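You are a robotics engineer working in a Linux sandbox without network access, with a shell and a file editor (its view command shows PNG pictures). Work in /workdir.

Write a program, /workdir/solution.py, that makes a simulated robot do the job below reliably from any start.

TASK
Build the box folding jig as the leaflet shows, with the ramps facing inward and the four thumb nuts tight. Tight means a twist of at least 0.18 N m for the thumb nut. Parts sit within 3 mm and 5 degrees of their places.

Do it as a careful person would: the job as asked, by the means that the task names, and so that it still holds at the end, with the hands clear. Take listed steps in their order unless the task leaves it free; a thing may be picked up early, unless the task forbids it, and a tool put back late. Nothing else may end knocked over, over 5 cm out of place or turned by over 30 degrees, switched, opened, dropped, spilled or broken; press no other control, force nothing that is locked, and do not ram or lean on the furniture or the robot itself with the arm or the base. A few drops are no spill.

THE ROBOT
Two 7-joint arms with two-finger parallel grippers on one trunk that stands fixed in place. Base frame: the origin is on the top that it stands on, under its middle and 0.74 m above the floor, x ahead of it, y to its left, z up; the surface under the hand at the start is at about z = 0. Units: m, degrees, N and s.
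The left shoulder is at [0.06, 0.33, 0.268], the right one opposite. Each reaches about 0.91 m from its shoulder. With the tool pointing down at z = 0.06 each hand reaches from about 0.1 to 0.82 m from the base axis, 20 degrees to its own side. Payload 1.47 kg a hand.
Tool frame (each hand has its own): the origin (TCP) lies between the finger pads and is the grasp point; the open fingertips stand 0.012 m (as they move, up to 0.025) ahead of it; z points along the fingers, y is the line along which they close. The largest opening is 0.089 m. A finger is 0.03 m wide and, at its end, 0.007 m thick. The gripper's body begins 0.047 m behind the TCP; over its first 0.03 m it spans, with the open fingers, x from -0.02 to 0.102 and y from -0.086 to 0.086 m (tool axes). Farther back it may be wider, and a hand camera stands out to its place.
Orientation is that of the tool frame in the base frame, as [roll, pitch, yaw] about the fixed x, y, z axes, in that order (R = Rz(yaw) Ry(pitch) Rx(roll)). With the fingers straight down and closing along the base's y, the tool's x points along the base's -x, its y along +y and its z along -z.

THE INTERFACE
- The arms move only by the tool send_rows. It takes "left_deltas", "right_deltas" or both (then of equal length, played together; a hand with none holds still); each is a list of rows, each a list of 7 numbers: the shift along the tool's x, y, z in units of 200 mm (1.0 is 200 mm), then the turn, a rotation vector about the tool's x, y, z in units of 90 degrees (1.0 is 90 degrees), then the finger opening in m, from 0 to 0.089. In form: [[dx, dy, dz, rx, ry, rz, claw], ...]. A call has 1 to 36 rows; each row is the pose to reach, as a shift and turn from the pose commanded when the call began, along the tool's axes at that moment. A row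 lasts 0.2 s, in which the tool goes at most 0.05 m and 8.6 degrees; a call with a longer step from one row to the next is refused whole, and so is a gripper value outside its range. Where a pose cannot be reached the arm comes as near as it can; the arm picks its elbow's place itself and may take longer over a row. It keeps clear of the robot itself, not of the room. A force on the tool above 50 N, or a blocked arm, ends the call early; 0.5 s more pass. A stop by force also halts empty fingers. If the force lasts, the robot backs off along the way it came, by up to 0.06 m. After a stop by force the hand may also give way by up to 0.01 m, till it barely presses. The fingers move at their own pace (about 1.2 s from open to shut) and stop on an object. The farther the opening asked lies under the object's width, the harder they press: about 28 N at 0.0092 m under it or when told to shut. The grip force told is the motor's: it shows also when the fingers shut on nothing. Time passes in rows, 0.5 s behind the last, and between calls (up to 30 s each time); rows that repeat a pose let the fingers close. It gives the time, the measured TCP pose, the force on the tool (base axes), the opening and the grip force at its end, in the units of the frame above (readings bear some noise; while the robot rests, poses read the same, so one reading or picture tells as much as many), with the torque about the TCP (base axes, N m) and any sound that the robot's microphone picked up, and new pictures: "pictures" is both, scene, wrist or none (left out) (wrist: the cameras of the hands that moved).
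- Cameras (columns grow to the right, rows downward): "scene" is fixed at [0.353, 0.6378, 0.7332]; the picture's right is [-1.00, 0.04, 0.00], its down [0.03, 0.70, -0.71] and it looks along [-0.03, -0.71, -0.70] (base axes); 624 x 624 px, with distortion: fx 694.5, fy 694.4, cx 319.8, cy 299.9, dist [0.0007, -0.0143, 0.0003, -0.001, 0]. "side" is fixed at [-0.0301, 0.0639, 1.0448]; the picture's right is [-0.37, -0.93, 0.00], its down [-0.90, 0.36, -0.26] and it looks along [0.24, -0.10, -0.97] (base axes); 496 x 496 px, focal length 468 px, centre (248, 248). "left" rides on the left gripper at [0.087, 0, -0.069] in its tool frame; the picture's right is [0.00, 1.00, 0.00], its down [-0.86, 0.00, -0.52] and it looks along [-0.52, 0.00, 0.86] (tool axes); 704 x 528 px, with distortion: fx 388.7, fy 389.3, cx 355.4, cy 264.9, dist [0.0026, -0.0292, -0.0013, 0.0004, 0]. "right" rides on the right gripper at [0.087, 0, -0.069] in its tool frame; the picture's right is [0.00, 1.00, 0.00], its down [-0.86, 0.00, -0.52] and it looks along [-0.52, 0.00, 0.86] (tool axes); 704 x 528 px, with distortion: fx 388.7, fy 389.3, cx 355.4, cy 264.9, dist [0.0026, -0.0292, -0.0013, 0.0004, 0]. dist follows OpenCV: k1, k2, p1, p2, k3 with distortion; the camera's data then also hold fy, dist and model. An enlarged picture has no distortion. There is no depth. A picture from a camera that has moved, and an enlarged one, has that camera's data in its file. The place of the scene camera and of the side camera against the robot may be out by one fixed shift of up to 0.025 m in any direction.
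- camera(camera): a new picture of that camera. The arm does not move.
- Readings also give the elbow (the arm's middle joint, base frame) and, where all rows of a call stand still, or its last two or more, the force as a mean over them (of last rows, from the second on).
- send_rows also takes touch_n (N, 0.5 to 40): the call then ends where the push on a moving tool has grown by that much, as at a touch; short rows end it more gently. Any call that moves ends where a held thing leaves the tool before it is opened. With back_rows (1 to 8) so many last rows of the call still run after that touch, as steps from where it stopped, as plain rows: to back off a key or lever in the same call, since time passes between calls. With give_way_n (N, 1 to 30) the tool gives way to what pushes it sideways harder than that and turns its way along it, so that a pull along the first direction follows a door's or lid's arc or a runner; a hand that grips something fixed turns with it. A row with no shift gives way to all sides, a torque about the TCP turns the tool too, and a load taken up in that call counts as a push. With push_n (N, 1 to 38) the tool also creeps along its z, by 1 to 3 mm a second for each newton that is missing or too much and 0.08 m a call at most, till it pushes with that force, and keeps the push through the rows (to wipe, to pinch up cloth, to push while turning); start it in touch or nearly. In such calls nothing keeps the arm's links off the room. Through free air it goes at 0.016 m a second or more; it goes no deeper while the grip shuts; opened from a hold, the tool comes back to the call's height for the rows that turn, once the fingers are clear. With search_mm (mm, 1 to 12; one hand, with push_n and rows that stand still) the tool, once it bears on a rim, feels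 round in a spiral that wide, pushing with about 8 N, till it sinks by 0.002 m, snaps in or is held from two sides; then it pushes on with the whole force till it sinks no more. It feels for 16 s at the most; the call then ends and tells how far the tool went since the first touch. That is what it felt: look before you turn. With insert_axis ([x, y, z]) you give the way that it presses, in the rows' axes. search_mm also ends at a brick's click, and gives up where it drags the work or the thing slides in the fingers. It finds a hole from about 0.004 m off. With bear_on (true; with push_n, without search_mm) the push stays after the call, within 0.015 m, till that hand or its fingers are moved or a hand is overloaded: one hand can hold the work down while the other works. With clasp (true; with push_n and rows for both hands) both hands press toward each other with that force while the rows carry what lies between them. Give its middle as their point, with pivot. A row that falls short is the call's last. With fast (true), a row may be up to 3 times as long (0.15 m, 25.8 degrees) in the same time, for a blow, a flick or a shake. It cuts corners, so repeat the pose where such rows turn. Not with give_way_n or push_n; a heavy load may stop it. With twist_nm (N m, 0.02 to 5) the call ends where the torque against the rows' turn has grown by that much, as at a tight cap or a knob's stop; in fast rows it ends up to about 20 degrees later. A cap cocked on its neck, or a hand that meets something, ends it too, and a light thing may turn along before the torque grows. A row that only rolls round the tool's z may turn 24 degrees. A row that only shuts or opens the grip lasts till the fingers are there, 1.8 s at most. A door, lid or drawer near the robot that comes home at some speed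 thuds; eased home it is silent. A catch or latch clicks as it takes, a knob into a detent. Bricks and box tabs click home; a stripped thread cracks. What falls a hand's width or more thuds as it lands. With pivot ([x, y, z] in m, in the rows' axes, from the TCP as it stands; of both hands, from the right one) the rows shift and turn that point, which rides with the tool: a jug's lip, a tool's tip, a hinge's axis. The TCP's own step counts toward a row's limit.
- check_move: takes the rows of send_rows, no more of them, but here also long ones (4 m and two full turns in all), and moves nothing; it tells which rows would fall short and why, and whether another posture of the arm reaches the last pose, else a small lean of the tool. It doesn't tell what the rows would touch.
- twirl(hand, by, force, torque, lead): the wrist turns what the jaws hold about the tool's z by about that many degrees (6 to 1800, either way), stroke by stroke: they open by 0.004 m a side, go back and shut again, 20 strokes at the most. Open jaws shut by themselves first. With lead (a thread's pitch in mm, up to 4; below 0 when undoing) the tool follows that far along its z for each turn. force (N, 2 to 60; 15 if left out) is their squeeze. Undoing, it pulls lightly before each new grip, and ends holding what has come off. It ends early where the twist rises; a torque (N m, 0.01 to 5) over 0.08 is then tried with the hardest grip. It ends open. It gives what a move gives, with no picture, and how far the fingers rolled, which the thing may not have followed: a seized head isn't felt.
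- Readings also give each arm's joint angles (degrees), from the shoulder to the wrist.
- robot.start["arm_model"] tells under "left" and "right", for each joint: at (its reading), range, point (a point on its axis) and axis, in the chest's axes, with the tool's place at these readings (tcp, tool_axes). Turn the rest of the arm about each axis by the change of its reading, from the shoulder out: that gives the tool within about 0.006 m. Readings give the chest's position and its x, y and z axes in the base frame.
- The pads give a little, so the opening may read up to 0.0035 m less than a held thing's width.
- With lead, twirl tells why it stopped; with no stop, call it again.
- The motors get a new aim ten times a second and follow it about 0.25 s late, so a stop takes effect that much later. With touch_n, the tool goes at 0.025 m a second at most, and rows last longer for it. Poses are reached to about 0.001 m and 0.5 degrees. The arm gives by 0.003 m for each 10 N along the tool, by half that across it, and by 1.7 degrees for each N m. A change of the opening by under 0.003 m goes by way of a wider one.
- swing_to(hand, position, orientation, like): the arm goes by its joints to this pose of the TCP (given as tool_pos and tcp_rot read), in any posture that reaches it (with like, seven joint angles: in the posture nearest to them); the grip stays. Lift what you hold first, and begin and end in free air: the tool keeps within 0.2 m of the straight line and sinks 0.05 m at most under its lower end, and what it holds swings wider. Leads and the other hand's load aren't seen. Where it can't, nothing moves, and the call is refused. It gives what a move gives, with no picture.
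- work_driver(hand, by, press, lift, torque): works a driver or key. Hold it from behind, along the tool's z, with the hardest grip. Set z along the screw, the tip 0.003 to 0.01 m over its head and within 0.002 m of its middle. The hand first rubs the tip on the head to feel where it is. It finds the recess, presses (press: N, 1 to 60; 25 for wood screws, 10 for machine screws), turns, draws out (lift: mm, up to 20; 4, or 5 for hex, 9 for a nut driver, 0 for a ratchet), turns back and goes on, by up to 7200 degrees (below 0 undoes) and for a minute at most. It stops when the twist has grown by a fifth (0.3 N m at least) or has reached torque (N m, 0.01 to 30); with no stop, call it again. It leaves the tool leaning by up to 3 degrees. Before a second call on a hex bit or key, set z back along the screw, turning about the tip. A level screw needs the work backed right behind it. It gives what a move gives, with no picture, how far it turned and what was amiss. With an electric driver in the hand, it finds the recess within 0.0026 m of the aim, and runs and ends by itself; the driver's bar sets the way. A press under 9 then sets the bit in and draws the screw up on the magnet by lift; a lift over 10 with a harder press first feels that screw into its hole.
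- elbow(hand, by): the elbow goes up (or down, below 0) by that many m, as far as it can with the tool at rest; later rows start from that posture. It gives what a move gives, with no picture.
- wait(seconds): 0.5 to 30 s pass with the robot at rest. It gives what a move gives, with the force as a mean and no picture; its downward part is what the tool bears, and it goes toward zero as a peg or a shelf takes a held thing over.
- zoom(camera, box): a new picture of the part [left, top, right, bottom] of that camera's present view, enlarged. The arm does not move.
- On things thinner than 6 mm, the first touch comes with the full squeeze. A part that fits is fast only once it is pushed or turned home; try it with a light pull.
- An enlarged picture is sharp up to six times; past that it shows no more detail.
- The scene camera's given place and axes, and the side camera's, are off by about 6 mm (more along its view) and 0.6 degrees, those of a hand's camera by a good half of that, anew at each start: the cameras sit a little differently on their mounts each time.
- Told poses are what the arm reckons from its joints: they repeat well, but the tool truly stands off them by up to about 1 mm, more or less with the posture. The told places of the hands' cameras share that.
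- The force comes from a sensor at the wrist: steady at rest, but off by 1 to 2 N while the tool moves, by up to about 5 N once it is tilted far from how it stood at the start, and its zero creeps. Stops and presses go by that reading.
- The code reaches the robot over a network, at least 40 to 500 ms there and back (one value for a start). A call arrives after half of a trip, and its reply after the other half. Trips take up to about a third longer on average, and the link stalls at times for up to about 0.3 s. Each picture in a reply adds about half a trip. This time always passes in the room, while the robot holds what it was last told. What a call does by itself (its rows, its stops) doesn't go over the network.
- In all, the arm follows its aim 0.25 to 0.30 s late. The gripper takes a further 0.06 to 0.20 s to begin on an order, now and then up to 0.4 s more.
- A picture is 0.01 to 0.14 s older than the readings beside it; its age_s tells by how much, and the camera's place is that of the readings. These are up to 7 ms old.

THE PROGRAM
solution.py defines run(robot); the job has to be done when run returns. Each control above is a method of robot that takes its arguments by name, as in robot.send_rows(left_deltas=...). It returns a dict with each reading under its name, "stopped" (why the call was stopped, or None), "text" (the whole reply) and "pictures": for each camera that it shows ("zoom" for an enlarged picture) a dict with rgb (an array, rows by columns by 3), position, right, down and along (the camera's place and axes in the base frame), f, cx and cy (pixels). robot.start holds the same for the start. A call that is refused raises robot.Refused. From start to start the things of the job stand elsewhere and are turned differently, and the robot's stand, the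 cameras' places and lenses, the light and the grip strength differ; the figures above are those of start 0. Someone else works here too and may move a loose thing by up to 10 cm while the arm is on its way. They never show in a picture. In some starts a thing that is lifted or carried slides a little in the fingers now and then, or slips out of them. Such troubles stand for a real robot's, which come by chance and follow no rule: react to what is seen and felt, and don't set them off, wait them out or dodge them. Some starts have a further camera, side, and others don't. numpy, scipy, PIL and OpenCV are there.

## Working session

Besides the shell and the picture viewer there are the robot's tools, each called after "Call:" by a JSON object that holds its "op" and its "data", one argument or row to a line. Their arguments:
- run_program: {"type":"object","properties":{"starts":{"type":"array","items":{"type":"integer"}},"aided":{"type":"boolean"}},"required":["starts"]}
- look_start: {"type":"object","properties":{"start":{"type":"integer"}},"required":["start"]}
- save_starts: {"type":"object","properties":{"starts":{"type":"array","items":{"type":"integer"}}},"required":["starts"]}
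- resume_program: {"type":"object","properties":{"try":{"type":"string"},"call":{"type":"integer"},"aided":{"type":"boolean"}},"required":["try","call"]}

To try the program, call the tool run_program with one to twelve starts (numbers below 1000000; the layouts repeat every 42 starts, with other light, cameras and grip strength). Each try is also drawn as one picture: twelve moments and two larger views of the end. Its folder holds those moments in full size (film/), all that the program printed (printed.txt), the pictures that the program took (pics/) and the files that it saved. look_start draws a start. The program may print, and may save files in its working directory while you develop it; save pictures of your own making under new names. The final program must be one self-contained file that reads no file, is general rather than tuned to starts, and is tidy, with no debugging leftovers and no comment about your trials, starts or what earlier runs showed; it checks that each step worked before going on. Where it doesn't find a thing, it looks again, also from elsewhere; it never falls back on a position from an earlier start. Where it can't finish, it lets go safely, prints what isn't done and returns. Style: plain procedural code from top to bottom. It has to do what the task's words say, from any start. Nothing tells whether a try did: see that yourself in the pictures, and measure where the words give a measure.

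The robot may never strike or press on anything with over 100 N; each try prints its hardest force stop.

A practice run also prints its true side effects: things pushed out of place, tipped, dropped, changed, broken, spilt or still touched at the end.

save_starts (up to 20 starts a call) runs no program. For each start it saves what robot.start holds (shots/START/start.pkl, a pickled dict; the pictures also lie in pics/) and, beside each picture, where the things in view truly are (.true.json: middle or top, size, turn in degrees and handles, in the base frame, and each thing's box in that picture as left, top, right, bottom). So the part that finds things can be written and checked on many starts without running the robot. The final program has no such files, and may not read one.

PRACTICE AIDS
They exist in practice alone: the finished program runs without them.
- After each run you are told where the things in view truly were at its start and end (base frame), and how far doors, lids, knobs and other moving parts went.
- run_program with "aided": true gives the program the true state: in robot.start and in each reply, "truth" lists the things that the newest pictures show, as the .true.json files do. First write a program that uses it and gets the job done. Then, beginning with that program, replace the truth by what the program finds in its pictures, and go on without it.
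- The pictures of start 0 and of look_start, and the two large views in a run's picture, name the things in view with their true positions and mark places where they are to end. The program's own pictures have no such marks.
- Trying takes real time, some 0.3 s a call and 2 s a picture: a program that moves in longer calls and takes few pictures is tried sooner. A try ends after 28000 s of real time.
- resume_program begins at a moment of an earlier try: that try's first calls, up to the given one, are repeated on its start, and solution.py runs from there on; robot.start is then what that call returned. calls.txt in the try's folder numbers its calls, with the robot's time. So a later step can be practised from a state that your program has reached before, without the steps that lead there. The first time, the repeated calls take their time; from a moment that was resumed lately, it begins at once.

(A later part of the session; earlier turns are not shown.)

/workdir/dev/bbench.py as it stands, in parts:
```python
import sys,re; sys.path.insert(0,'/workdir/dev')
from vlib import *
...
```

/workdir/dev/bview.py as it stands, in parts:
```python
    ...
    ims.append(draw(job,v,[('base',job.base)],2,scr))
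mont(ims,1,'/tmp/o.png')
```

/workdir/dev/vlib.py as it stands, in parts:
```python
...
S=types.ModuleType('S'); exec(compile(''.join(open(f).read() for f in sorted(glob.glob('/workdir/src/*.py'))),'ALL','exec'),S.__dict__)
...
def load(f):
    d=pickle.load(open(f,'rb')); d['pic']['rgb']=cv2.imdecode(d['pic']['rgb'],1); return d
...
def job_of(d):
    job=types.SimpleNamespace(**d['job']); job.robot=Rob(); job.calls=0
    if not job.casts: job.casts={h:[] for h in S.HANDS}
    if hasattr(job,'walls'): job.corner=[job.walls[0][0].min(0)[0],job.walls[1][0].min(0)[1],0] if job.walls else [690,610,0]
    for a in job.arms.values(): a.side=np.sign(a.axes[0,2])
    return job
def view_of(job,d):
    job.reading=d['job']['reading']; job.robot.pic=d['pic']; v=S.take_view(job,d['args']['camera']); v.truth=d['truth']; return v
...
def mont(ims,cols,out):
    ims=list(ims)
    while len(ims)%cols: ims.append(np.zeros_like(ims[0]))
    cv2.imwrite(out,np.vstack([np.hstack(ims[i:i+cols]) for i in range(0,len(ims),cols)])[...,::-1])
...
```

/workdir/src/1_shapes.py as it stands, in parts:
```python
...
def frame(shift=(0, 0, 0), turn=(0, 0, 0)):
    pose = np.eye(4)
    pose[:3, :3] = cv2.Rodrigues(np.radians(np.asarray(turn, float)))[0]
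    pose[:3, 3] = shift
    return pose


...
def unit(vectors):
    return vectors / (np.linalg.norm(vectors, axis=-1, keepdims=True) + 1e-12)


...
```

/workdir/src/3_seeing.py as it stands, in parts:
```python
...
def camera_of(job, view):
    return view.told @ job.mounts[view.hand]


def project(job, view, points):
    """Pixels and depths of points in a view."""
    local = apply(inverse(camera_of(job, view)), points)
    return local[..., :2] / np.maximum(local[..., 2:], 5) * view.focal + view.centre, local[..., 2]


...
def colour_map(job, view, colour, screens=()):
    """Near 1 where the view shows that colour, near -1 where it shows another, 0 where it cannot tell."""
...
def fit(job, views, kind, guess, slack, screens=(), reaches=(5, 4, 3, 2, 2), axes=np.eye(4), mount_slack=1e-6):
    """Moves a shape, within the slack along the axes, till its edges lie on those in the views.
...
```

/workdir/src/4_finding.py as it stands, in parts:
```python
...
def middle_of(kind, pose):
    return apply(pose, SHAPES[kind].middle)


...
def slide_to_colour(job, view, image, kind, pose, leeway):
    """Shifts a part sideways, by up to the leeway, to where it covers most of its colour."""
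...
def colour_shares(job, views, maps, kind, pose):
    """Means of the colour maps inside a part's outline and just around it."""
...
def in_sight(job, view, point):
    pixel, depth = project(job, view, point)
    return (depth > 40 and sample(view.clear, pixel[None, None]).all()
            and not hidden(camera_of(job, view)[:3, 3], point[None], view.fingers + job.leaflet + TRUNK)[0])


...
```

Call:
{"op": "run_program", "data": {
  "starts": [0,2,13,17],
  "aided": true
}}

```text
start 0: the program ran to its end; ended at 121 s after 60 calls; force stops 0; side effects: none; picture: runs/018_start0/film.png
truly, at the start (base frame, m): jig base middle [0.348, -0.07, 0.036], turned -90.0 degrees; long fence middle [0.511, 0.264, 0.034], turned -137.0 degrees; short fence middle [0.135, -0.031, 0.022], turned 88.0 degrees; long fence middle [0.135, 0.174, 0.026], turned -74.0 degrees; short fence middle [0.358, 0.134, 0.03], turned -173.0 degrees; corner clamp middle [0.501, -0.486, 0.006], turned -32.0 degrees; corner clamp middle [0.357, -0.288, 0.014], turned 130.0 degrees; corner clamp middle [0.164, -0.29, 0.006], turned 60.0 degrees; corner clamp middle [0.288, -0.515, 0.006], turned 42.0 degrees; thumb nut middle [0.43, -0.346, 0.015], turned -4.0 degrees; thumb nut middle [0.667, -0.326, 0.007], turned -111.0 degrees; thumb nut middle [0.097, -0.211, 0.007], turned 123.0 degrees; thumb nut middle [0.574, -0.355, 0.007], turned 44.0 degrees; jig leaflet middle [0.628, -0.046, 0.133], turned -91.0 degrees; clamp board middle [0.368, -0.325, 0.004], turned -90.0 degrees; fence board middle [0.368, 0.185, 0.004], turned -90.0 degrees
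truly, at the end (base frame, m): jig base middle [0.348, -0.07, 0.036], turned -90.0 degrees; long fence middle [0.511, 0.264, 0.034], turned -137.0 degrees; short fence middle [0.135, -0.031, 0.022], turned 88.0 degrees; long fence middle [0.135, 0.174, 0.026], turned -74.0 degrees; short fence middle [0.358, 0.134, 0.03], turned -173.0 degrees; corner clamp middle [0.501, -0.486, 0.006], turned -32.0 degrees; corner clamp middle [0.357, -0.288, 0.014], turned 130.0 degrees; corner clamp middle [0.164, -0.29, 0.006], turned 60.0 degrees; corner clamp middle [0.288, -0.515, 0.006], turned 42.0 degrees; thumb nut middle [0.43, -0.346, 0.015], turned -4.0 degrees; thumb nut middle [0.667, -0.326, 0.007], turned -111.0 degrees; thumb nut middle [0.222, 0.011, 0.007], turned 44.0 degrees; thumb nut middle [0.574, -0.355, 0.007], turned 44.0 degrees; clamp board middle [0.368, -0.325, 0.004], turned -90.0 degrees

start 2: the program ran to its end; ended at 415 s after 206 calls; force stops 0; side effects: jig clamp2 on the floor; jig short0 was dropped, not set down; jig nut2 was dropped, not set down; jig nut0 was dropped, not set down; jig nut1 was dropped, not set down; picture: runs/018_start2/film.png
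truly, at the start (base frame, m): jig base middle [0.348, -0.27, 0.036], turned -90.0 degrees; long fence middle [0.47, -0.015, 0.034], turned -90.0 degrees; short fence middle [0.143, -0.023, 0.022], turned 112.0 degrees; long fence middle [0.37, 0.056, 0.034], turned -85.0 degrees; short fence middle [0.269, 0.045, 0.03], turned 96.0 degrees; corner clamp middle [0.451, -0.567, 0.014], turned 141.0 degrees; corner clamp middle [0.403, -0.463, 0.014], turned -56.0 degrees; corner clamp middle [0.127, -0.541, 0.006], turned -57.0 degrees; corner clamp middle [0.161, -0.18, 0.006], turned 134.0 degrees; thumb nut middle [0.622, -0.551, 0.007], turned -158.0 degrees; thumb nut middle [0.557, -0.521, 0.007], turned 140.0 degrees; thumb nut middle [0.344, -0.716, 0.007], turned 72.0 degrees; thumb nut middle [0.265, -0.685, 0.007], turned -29.0 degrees; fence board middle [0.368, -0.015, 0.004], turned -90.0 degrees; jig leaflet middle [0.615, -0.257, 0.133], turned -91.0 degrees; clamp board middle [0.368, -0.525, 0.004], turned -90.0 degrees
truly, at the end (base frame, m): jig base middle [0.348, -0.27, 0.036], turned -90.0 degrees; long fence middle [0.471, -0.014, 0.034], turned -90.0 degrees; short fence middle [0.155, -0.041, 0.022], turned 116.0 degrees; long fence middle [0.37, 0.056, 0.034], turned -85.0 degrees; short fence middle [0.269, 0.045, 0.03], turned 96.0 degrees; corner clamp middle [0.434, -0.52, 0.014], turned -170.0 degrees; corner clamp middle [0.404, -0.462, 0.014], turned -56.0 degrees; corner clamp middle [-0.263, -0.267, -0.734], turned 145.0 degrees; corner clamp middle [0.161, -0.18, 0.006], turned 134.0 degrees; thumb nut middle [0.715, -0.509, 0.007], turned 118.0 degrees; thumb nut middle [0.727, -0.472, 0.007], turned 58.0 degrees; thumb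 nut middle [0.128, -0.772, 0.015], turned 92.0 degrees; thumb nut middle [0.272, -0.778, 0.007], turned 42.0 degrees; clamp board middle [0.368, -0.523, 0.004], turned -91.0 degrees

start 13: the program ran to its end; ended at 143 s after 83 calls; force stops 0; side effects: none; picture: runs/018_start13/film.png
truly, at the start (base frame, m): jig base middle [0.298, -0.22, 0.036], turned -90.0 degrees; long fence middle [0.47, 0.118, 0.033], turned -31.0 degrees; short fence middle [0.208, 0.139, 0.029], turned 111.0 degrees; long fence middle [0.328, -0.003, 0.034], turned 2.0 degrees; short fence middle [0.097, -0.027, 0.022], turned 68.0 degrees; corner clamp middle [0.473, -0.555, 0.011], turned 3.0 degrees; corner clamp middle [0.352, -0.431, 0.014], turned -90.0 degrees; corner clamp middle [0.209, -0.542, 0.014], turned 135.0 degrees; corner clamp middle [0.532, -0.457, 0.006], turned 177.0 degrees; thumb nut middle [0.284, -0.485, 0.015], turned -84.0 degrees; thumb nut middle [0.297, -0.544, 0.015], turned 89.0 degrees; thumb nut middle [0.435, -0.477, 0.015], turned -72.0 degrees; thumb nut middle [0.315, -0.631, 0.007], turned 113.0 degrees; jig leaflet middle [0.58, -0.195, 0.133], turned -90.0 degrees; fence board middle [0.318, 0.035, 0.004], turned -90.0 degrees; red t-shirt middle [0.04, -0.943, 0.011], its own corners (two of the hem, then the upper outer ends) [[0.068, -1.053, 0.013], [-0.007, -1.052, 0.007], [-0.026, -0.973, 0.009], [0.104, -0.972, 0.011]], the middle of its top edge [0.045, -1.055, 0.009], 29% lying open
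truly, at the end (base frame, m): jig base middle [0.298, -0.22, 0.036], turned -90.0 degrees; long fence middle [0.47, 0.118, 0.033], turned -31.0 degrees; short fence middle [0.208, 0.139, 0.029], turned 111.0 degrees; long fence middle [0.328, -0.003, 0.034], turned 2.0 degrees; short fence middle [0.097, -0.027, 0.022], turned 68.0 degrees; corner clamp middle [0.473, -0.555, 0.011], turned 3.0 degrees; corner clamp middle [0.352, -0.431, 0.014], turned -90.0 degrees; corner clamp middle [0.209, -0.542, 0.014], turned 135.0 degrees; corner clamp middle [0.532, -0.457, 0.006], turned 177.0 degrees; thumb nut middle [0.284, -0.485, 0.015], turned -84.0 degrees; thumb nut middle [0.297, -0.544, 0.015], turned 89.0 degrees; thumb nut middle [0.272, -0.209, 0.036], turned 124.0 degrees; thumb nut middle [0.315, -0.631, 0.007], turned 113.0 degrees; clamp board middle [0.318, -0.475, 0.004], turned -90.0 degrees

start 17: the program ran to its end; ended at 122 s after 58 calls; force stops 0; side effects: none; picture: runs/018_start17/film.png
truly, at the start (base frame, m): jig base middle [0.298, -0.22, 0.036], turned -90.0 degrees; long fence middle [0.416, 0.042, 0.034], turned -92.0 degrees; short fence middle [0.348, 0.045, 0.03], turned -92.0 degrees; long fence middle [0.28, 0.047, 0.034], turned -92.0 degrees; short fence middle [0.166, 0.045, 0.029], turned 8.0 degrees; corner clamp middle [0.458, -0.576, 0.014], turned -8.0 degrees; corner clamp middle [0.221, -0.465, 0.014], turned -13.0 degrees; corner clamp middle [0.084, -0.492, 0.006], turned -124.0 degrees; corner clamp middle [0.102, -0.606, 0.006], turned -176.0 degrees; thumb nut middle [0.247, -0.401, 0.015], turned -79.0 degrees; thumb nut middle [0.545, -0.477, 0.007], turned -83.0 degrees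; thumb nut middle [0.38, -0.598, 0.007], turned 96.0 degrees; thumb nut middle [0.192, -0.379, 0.012], turned 4.0 degrees; jig leaflet middle [0.573, -0.21, 0.133], turned -92.0 degrees; red t-shirt middle [0.04, -0.943, 0.011], its own corners (two of the hem, then the upper outer ends) [[0.068, -1.053, 0.013], [-0.007, -1.052, 0.007], [-0.026, -0.973, 0.009], [0.104, -0.972, 0.011]], the middle of its top edge [0.045, -1.055, 0.009], 29% lying open; fence board middle [0.314, 0.046, 0.004], turned -92.0 degrees
truly, at the end (base frame, m): jig base middle [0.298, -0.22, 0.036], turned -90.0 degrees; long fence middle [0.416, 0.042, 0.034], turned -92.0 degrees; short fence middle [0.348, 0.045, 0.03], turned -92.0 degrees; long fence middle [0.28, 0.047, 0.034], turned -92.0 degrees; short fence middle [0.166, 0.045, 0.029], turned 8.0 degrees; corner clamp middle [0.458, -0.576, 0.014], turned -8.0 degrees; corner clamp middle [0.221, -0.465, 0.014], turned -13.0 degrees; corner clamp middle [0.084, -0.492, 0.006], turned -124.0 degrees; corner clamp middle [0.102, -0.606, 0.006], turned -176.0 degrees; thumb nut middle [0.27, -0.393, 0.015], turned 19.0 degrees; thumb nut middle [0.545, -0.477, 0.007], turned -83.0 degrees; thumb nut middle [0.38, -0.598, 0.007], turned 96.0 degrees; thumb nut middle [0.191, -0.379, 0.012], turned 4.0 degrees; clamp board middle [0.318, -0.475, 0.004], turned -90.0 degrees
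```

```bash
cd /workdir; for s in 0 13 17 2; do echo == $s; grep -E "TRUTH|KNOWN|NOPICK|> pick_up|> put_aside|hold|FAILED|CRASH|GONE|END" runs/018_start$s/log.txt | cut -c1-230; done; tail -22 runs/018_start0/log.txt | cut -c1-200
```

```text
== 0
> pick_up nu[  96.6 -210.7    7. ] y-0 t0 right cost 34.0 grip 4.5
  < hold q0.75 [ 1.   0.7 -1.8] 0.3
> put_aside nu[  97.3 -209.4   78.7] y-165 t0 in r
TRUTH [('b nut', [430, -346, 15], 0), ('b nut', [667, -326, 7], 0), ('b nut', [96, -210, 77], 0), ('b nut', [574, -355, 7], 0)]
  < hold q0.75 [ 0.4  0.1 -0.2] 0.0
> put_aside nu[  97.1 -209.4   79.1] y-165 t0 in r
TRUTH [('b nut', [430, -346, 15], 0), ('b nut', [667, -326, 7], 0), ('b nut', [96, -210, 77], 0), ('b nut', [574, -355, 7], 0)]
KNOWN nu[ 430.7 -345.4   15. ] y-0 t0 q0.85; nu[ 667.  -325.4    7. ] y0 t0 q0.83; nu[ 574.6 -354.6    7. ] y-0 t0 q0.82; nu[224.   12.6   6.5] y-0 t1 q0.87
TRUTH [('b nut', [430, -346, 15], 0), ('b nut', [667, -326, 7], 0), ('b nut', [222, 11, 7], 0), ('b nut', [574, -355, 7], 0)]
KNOWN nu[ 430.7 -345.4   15. ] y-0 t0 q0.85; nu[ 667.  -325.4    7. ] y0 t0 q0.83; nu[ 574.6 -354.6    7. ] y-0 t0 q0.82; nu[224.   12.6   6.5] y-0 t1 q0.87
TRUTH [('b nut', [430, -346, 15], 0), ('b nut', [667, -326, 7], 0), ('b nut', [222, 11, 7], 0), ('b nut', [574, -355, 7], 0)]
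KNOWN nu[ 430.7 -345.4   15. ] y-0 t0 q0.85; nu[ 667.  -325.4    7. ] y0 t0 q0.83; nu[ 574.6 -354.6    7. ] y-0 t0 q0.82; nu[224.   12.6   6.5] y-0 t1 q0.87
END 145
== 13
> pick_up nu[ 435.3 -476.8   15. ] y-0 t0 right cost 33.2 grip 4.5
  < hold q0.85 [-0.8 -0.9  1.6] 0.3
> put_aside nu[ 435.7 -477.4   86.7] y-0 t3 in r
TRUTH [('b nut', [284, -485, 15], 0), ('b nut', [297, -544, 15], 0), ('b nut', [435, -478, 85], 2), ('b nut', [315, -631, 7], 0)]
  < hold q0.85 [-0.2 -0.3  0.2] 0.2
> put_aside nu[ 435.7 -477.1   86.4] y-0 t2 in r
TRUTH [('b nut', [284, -485, 15], 0), ('b nut', [297, -544, 15], 0), ('b nut', [435, -478, 85], 2), ('b nut', [315, -631, 7], 0)]
KNOWN nu[ 296.9 -543.1   15. ] y0 t0 q0.75; nu[ 284.8 -484.2   15. ] y-0 t0 q0.72; nu[ 315.7 -630.2    7. ] y-0 t0 q0.72
TRUTH [('b nut', [284, -485, 15], 0), ('b nut', [297, -544, 15], 0), ('b nut', [272, -209, 36], 180), ('b nut', [315, -631, 7], 0)]
KNOWN nu[ 296.9 -543.1   15. ] y0 t0 q0.75; nu[ 284.8 -484.2   15. ] y-0 t0 q0.72; nu[ 315.7 -630.2    7. ] y-0 t0 q0.72
TRUTH [('b nut', [284, -485, 15], 0), ('b nut', [297, -544, 15], 0), ('b nut', [272, -209, 36], 180), ('b nut', [315, -631, 7], 0)]
KNOWN nu[ 296.9 -543.1   15. ] y0 t0 q0.75; nu[ 284.8 -484.2   15. ] y-0 t0 q0.72; nu[ 315.7 -630.2    7. ] y-0 t0 q0.72
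END 175
== 17
> pick_up nu[ 248.2 -401.2   15. ] y0 t0 right cost 33.7 grip 4.5
  < hold q0.78 [ 1.6  0.6 -1.3] 0.2
> put_aside nu[ 248.  -400.5   87.2] y150 t0 in r
TRUTH [('b nut', [247, -400, 85], 1), ('b nut', [545, -477, 7], 0), ('b nut', [380, -598, 7], 0), ('b nut', [192, -379, 12], 39)]
  < hold q0.76 [ 0.4  0.  -0.4] 0.2
> put_aside nu[ 248.  -400.5   87.8] y150 t0 in r
TRUTH [('b nut', [247, -400, 85], 1), ('b nut', [545, -477, 7], 0), ('b nut', [380, -598, 7], 0), ('b nut', [192, -379, 12], 39)]
KNOWN nu[ 545.9 -477.6    7. ] y0 t0 q0.88; nu[ 192.8 -378.7   12.2] y0 t39 q0.80; nu[ 380.7 -597.5    7. ] y0 t0 q0.81; nu[ 271.4 -393.2   15. ] y-0 t0 q0.87
TRUTH [('b nut', [270, -393, 15], 0), ('b nut', [545, -477, 7], 0), ('b nut', [380, -598, 7], 0), ('b nut', [191, -379, 12], 39)]
KNOWN nu[ 545.9 -477.6    7. ] y0 t0 q0.88; nu[ 192.8 -378.7   12.2] y0 t39 q0.80; nu[ 380.7 -597.5    7. ] y0 t0 q0.81; nu[ 271.4 -393.2   15. ] y-0 t0 q0.87
TRUTH [('b nut', [270, -393, 15], 0), ('b nut', [545, -477, 7], 0), ('b nut', [380, -598, 7], 0), ('b nut', [191, -379, 12], 39)]
KNOWN nu[ 545.9 -477.6    7. ] y0 t0 q0.88; nu[ 192.8 -378.7   12.2] y0 t39 q0.80; nu[ 380.7 -597.5    7. ] y0 t0 q0.81; nu[ 271.4 -393.2   15. ] y-0 t0 q0.87
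END 150
== 2
> pick_up nu[ 266.1 -686.5    7. ] y-0 t0 right cost 25.4 grip 0.0
  < hold q0.81 [-0.2  0.1 -0.8] 1.1
KNOWN nu[ 558.9 -521.1    7. ] y-0 t0 q0.71; nu[ 345.5 -717.9    7. ] y-0 t0 q0.77; nu[ 624.2 -552.     7. ] y0 t0 q0.75; nu[ 273.2 -780.5    3.6] y-0 t2 q0.69
TRUTH [('b nut', [622, -551, 7], 0), ('b nut', [557, -521, 7], 0), ('b nut', [344, -716, 7], 0), ('b nut', [272, -778, 7], 180)]
> pick_up nu[ 558.9 -521.1    7. ] y-0 t0 right cost 27.8 grip 1.5
  < hold q0.86 [-0.  -1.  -0.5] 0.2
KNOWN nu[ 345.5 -717.9    7. ] y-0 t0 q0.77; nu[ 624.2 -552.     7. ] y0 t0 q0.75; nu[ 273.2 -780.5    3.6] y-0 t2 q0.69; nu[ 727.2 -472.4    7. ] y-0 t0 q0.70
TRUTH [('b nut', [624, -553, 7], 0), ('b nut', [727, -472, 7], 180), ('b nut', [344, -716, 7], 0), ('b nut', [272, -778, 7], 180)]
> pick_up nu[ 345.5 -717.9    7. ] y-0 t0 right cost 25.3 grip 0.0
  < hold q0.82 [-0.7 -1.8  0.3] 0.7
KNOWN nu[ 624.2 -552.     7. ] y0 t0 q0.75; nu[ 273.2 -780.5    3.6] y-0 t2 q0.69; nu[ 727.2 -472.4    7. ] y-0 t0 q0.70; nu[ 128.4 -774.2   14.5] y-89 t90 q0.60
TRUTH [('b nut', [624, -553, 7], 0), ('b nut', [727, -472, 7], 180), ('b nut', [128, -772, 15], 90), ('b nut', [272, -778, 7], 180)]
> pick_up nu[ 624.2 -552.     7. ] y0 t0 right cost 25.3 grip 0.0
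  < hold q0.81 [ 1.3 -0.9 -0.2] 0.8
KNOWN nu[ 273.2 -780.5    3.6] y-0 t2 q0.69; nu[ 727.2 -472.4    7. ] y-0 t0 q0.70; nu[ 128.4 -774.2   14.5] y-89 t90 q0.60; nu[ 717.2 -509.7    1.7] y-0 t3 q0.74
TRUTH [('b nut', [715, -509, 7], 180), ('b nut', [727, -472, 7], 180), ('b nut', [128, -772, 15], 90), ('b nut', [272, -778, 7], 180)]
> pick_up cl[ 452.7 -567.8   14. ] y141 t0 right cost 25.4 grip 0.0
  < hold q0.74 [-0.4 -1.6  0.5] 0.9
KNOWN cl[ 127.7 -543.1    6. ] y-57 t0 q0.83; cl[ 404.3 -463.8   14. ] y-56 t0 q0.73; cl[ 161.  -180.9    6. ] y134 t0 q0.81; cl[ 435.1 -521.1   14. ] y-169 t0 q0.77
TRUTH [('clamp', [434, -520, 14], 0), ('clamp', [404, -462, 14], 0), ('clamp', [127, -541, 6], 0), ('clamp', [161, -180, 6], 0)]
> pick_up cl[ 127.7 -543.1    6. ] y-57 t0 right cost 27.3 grip 0.0
  < hold q0.79 [ 0.  -1.2  0.4] 1.4
KNOWN cl[ 404.3 -463.8   14. ] y-56 t0 q0.73; cl[ 161.  -180.9    6. ] y134 t0 q0.81; cl[ 435.1 -521.1   14. ] y-169 t0 q0.77
TRUTH [('clamp', [434, -520, 14], 0), ('clamp', [404, -462, 14], 0), ('clamp', [-263, -267, -734], 180), ('clamp', [161, -180, 6], 0)]
> pick_up sh[143.3 -24.2  22. ] y112 t0 left cost 28.5 grip 1.9
  < hold q0.62 [-1.3 -0.4  2.8] 2.9 SLID
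KNOWN sh[269.5  44.   30. ] y96 t0 q0.77; sh[156.1 -41.2  22. ] y116 t0 q0.81
TRUTH [('fence', [155, -41, 22], 0), ('fence', [269, 45, 30], 0)]
> pick_up lo[470.5 -15.6  34. ] y-90 t0 left cost 25.4 grip 0.0
  < hold SLIPPED
END 417
#46 camera right [1.1/126]
  < hold q0.75 [ 0.4  0.1 -0.2] 0.0
> put_aside nu[  97.1 -209.4   79.1] y-165 t0 in r
TRUTH [('b nut', [430, -346, 15], 0), ('b nut', [667, -326, 7], 0), ('b nut', [96, -210, 77], 0), ('b nut', [574, -355, 7], 0)]
> search SEARCH ('nut', 1)
#47 swing r t=104.8 [97.1, -209.2, 279.0] [-179.9, -23.1, -135.2] F [-0.4, -0.1, -0.7] Tz 0.03 w 29.1 q [68, -53, -5, 148, 4, 107, -159] off 1  [132]
#48 send_ r t=106.8 [97.1, -209.1, 278.9] [-179.9, -23.1, -135.2] F [-0.3, 0.2, 0.1] Tz 0.04 w 88.9  !['heard: thud'] [133]
#49 camera right [0.9/134]
#50 swing r t=109.3 [262.4, -278.9, 322.4] [-178.9, -11.3, 166.6] F [-0.6, -0.4, 0.2] Tz 0.0 w 88.9 q [14, -44, -3, 136, 2, 98, -154] off 0  [135]
#51 swing r t=111.4 [284.9, -518.5, 369.1] [179.7, -0.2, 110.0] F [-0.1, -0.2, 0.7] Tz 0.01 w 88.9 q [-36, -35, -3, 125, -1, 90, -148] off 3  [137]
#52 swing l t=113.5 [433.9, 198.8, 336.3] [179.9, -3.7, 99.9] F [0.0, 0.2, -0.2] Tz 0.0 w 88.9 q [19, -15, 2, 114, -3, 82, 121] off 0  [138]
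#53 swing l t=115.6 [153.9, -152.9, 266.2] [180.0, -6.1, 44.9] F [-0.4, -0.2, 0.1] Tz 0.0 w 88.9 q [76, 6, 6, 103, -6, 75, 128] off 1  [139]
#54 camera left [1.3/140]
  < locate nu loose q0.87 [-1.4 -1.1 -0.5  0.4 -0.8 -0. ]
KNOWN nu[ 430.7 -345.4   15. ] y-0 t0 q0.85; nu[ 667.  -325.4    7. ] y0 t0 q0.83; nu[ 574.6 -354.6    7. ] y-0 t0 q0.82; nu[224.   12.6   6.5] y-0 t1 q0.87
TRUTH [('b nut', [430, -346, 15], 0), ('b nut', [667, -326, 7], 0), ('b nut', [222, 11, 7], 0), ('b nut', [574, -355, 7], 0)]
KNOWN nu[ 430.7 -345.4   15. ] y-0 t0 q0.85; nu[ 667.  -325.4    7. ] y0 t0 q0.83; nu[ 574.6 -354.6    7. ] y-0 t0 q0.82; nu[224.   12.6   6.5] y-0 t1 q0.87
TRUTH [('b nut', [430, -346, 15], 0), ('b nut', [667, -326, 7], 0), ('b nut', [222, 11, 7], 0), ('b nut', [574, -355, 7], 0)]
KNOWN nu[ 430.7 -345.4   15. ] y-0 t0 q0.85; nu[ 667.  -325.4    7. ] y0 t0 q0.83; nu[ 574.6 -354.6    7. ] y-0 t0 q0.82; nu[224.   12.6   6.5] y-0 t1 q0.87
#55 swing l t=119.1 [434.1, 200.8, 336.5] [179.5, -3.9, 107.1] F [-0.4, 0.2, -0.1] Tz 0.0 w 88.9 q [18, -14, 2, 114, -3, 83, 128] off 0  [144]
#56 swing l t=121.3 [284.5, 517.8, 369.0] [-179.9, 0.1, 168.3] F [-0.3, 0.1, 0.6] Tz 0.0 w 88.9 q [-40, -35, 0, 125, 0, 90, 128] off 0  [145]
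END 145
```

```bash
cd /workdir && cat > dev/nutc.py <<'E'
import sys; sys.path.insert(0,'/workdir/dev')
from vlib import *
ims=[]
for fo in sys.argv[1:]:
  for f in sorted(glob.glob(f'runs/{fo}/v*.pkl')):
    d=pickle.load(open(f,'rb'))
    ts=[t for t in d['truth'] or [] if t['name']=='thumb nut' and t['tilt']>80]
    if not ts: continue
    d=load(f); job=job_of(d); v=view_of(job,d)
    for t in ts:
        c=np.array(t['centre'])*1000; u,z=S.project(job,v,c)
        if not S.in_sight(job,v,c): continue
        r=int(26*v.focal[0]/z); im=cv2.resize(cv2.getRectSubPix(v.rgb.astype(np.uint8),(2*r,2*r),tuple(u)),(160,160),interpolation=cv2.INTER_CUBIC)
        cv2.putText(im,'%s %s %d'%(fo[9:],f[-7:-4],z),(2,12),0,.4,(255,0,0)); ims.append(im)
print(len(ims)); mont(ims[:32],8,'/tmp/o.png')
E
python3 dev/nutc.py 018_start13 018_start2
```

```text
34
```

View /tmp/o.png

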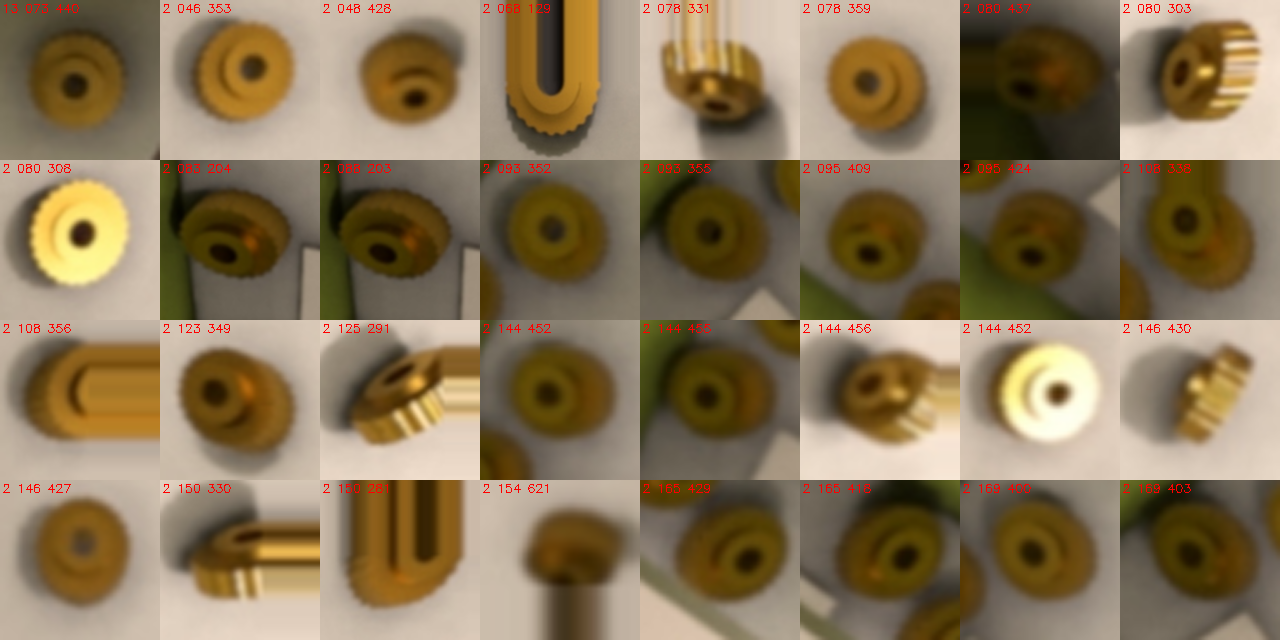

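```bash
cd /workdir && cat > dev/nutb.py <<'E'
import sys; sys.path.insert(0,'/workdir/dev')
from vlib import *
R=[]
for fo in sys.argv[1:]:
  for f in sorted(glob.glob(f'runs/{fo}/v*.pkl')):
    d=pickle.load(open(f,'rb'))
    ts=[t for t in d['truth'] or [] if t['name']=='thumb nut' and t['tilt']%180<2 and t['centre'][2]<0.04]
    if not ts or d['job']['base'] is None or not d['job']['parts']: continue
    d=load(f); job=job_of(d); v=view_of(job,d)
    for t in ts:
        c=np.array(t['centre'])*1000; u,z=S.project(job,v,c)
        if not S.in_sight(job,v,c) or min(u.min(),704-u[0],528-u[1])<20*v.focal[0]/z or z>480: continue
        if t['tilt']<2 and z>250 and np.random.rand()<.7: continue
        job.parts=[p for p in job.parts if p.kind!='nut']
        m=[S.colour_map(job,v,'nut')]; q=[]
        for roll in (0,180):
            g=S.frame(c,(roll,0,0))@S.frame((0,0,-7)); g=S.slide_to_colour(job,v,m[0],'nut',g,8)[1]
            P,s=S.fit(job,[v],'nut',g,S.LOOSE,[],(5,4,3,2,2)); i,a=S.colour_shares(job,[v],m,'nut',P)
            q+=[.6*s+.3*i-.1*a,S.middle_of('nut',P)[2]-c[2]]
        e=S.camera_of(job,v)[:3,3]-c
        R.append((t['tilt'],np.linalg.norm(e),np.degrees(np.arccos(S.unit(e)[2])),q[0],q[2]-q[0],q[1],q[3]))
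R=np.array(R)
for lo,hi in((0,260),(260,600)):
    k=(R[:,0]<90)&(R[:,1]>lo)&(R[:,1]<hi); print('up',lo,k.sum(),np.percentile(R[k,4],[0,10,50,90,98,100]))
print(R[R[:,0]>90][:,1:])
E
python3 dev/nutb.py 018_start13 018_start2 016_start4 016_start22
```

```text
up 0 53 [-0.17 -0.16 -0.14 -0.12  0.    0.02]
up 260 19 [-0.14 -0.14 -0.11 -0.07  0.02  0.05]
[[446.87  16.84   0.81  -0.01  -2.14  -1.43]
 [395.95  22.64   0.77   0.    -2.74  -1.03]
 [460.75  43.52   0.65   0.02  -1.4   -0.67]
 [393.92  21.84   0.72  -0.    -3.38  -2.17]
 [341.69  12.18   0.86  -0.07   0.85   2.4 ]
 [240.25  49.36   0.77   0.01  -2.22   0.4 ]
 [239.21  49.3    0.76   0.01  -1.92   0.39]
 [383.52  17.71   0.77   0.    -2.25  -1.47]
 [391.07  20.9    0.74  -0.01  -3.14  -1.68]
 [435.32  39.71   0.71  -0.    -3.03  -2.36]
 [452.24  42.22   0.68   0.01  -3.54  -3.23]
 [468.82  38.79   0.72   0.01  -2.51  -1.64]
 [518.53  28.81   0.66   0.02  -2.98  -3.32]
 [534.86  31.85   0.72  -0.06  -2.08  -3.2 ]
 [528.46  30.71   0.51  -0.04  -0.11   0.13]
 [480.85  19.08   0.71  -0.05  -0.28  -2.15]
 [520.96  35.28   0.68   0.02  -2.38  -1.76]
 [502.71  32.22   0.71   0.01  -2.76  -1.62]
 [469.65  25.13   0.7   -0.    -1.97  -2.45]
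 [487.32  29.25   0.69   0.01  -2.27  -1.72]
 [428.31   6.48   0.79  -0.06  -0.48   0.89]]
```

```bash
cd /workdir && for r in 7.3 8.6 9.2; do sed "s/^R=\[\]/R=[]; S.SHAPES['nut'].edges[186:230,:2]*=$r\/8/" dev/nutb.py | sed 's/^print(R\[R.*/print(np.percentile(R[R[:,0]>90,4],[10,50,90]))/' > /tmp/nb.py; echo $r; python3 /tmp/nb.py 018_start2; done
```

```text
7.3
up 0 6 [-0.16 -0.15 -0.15 -0.14 -0.14 -0.14]
up 260 1 [-0.11 -0.11 -0.11 -0.11 -0.11 -0.11]
[-0.07 -0.02  0.  ]
8.6
up 0 6 [-0.17 -0.16 -0.15 -0.14 -0.14 -0.14]
up 260 2 [-0.13 -0.13 -0.12 -0.11 -0.1  -0.1 ]
[-0.05  0.01  0.03]
9.2
up 0 6 [-0.17 -0.16 -0.15 -0.15 -0.14 -0.14]
up 260 2 [-0.13 -0.13 -0.12 -0.12 -0.12 -0.12]
[-0.07  0.    0.05]
```

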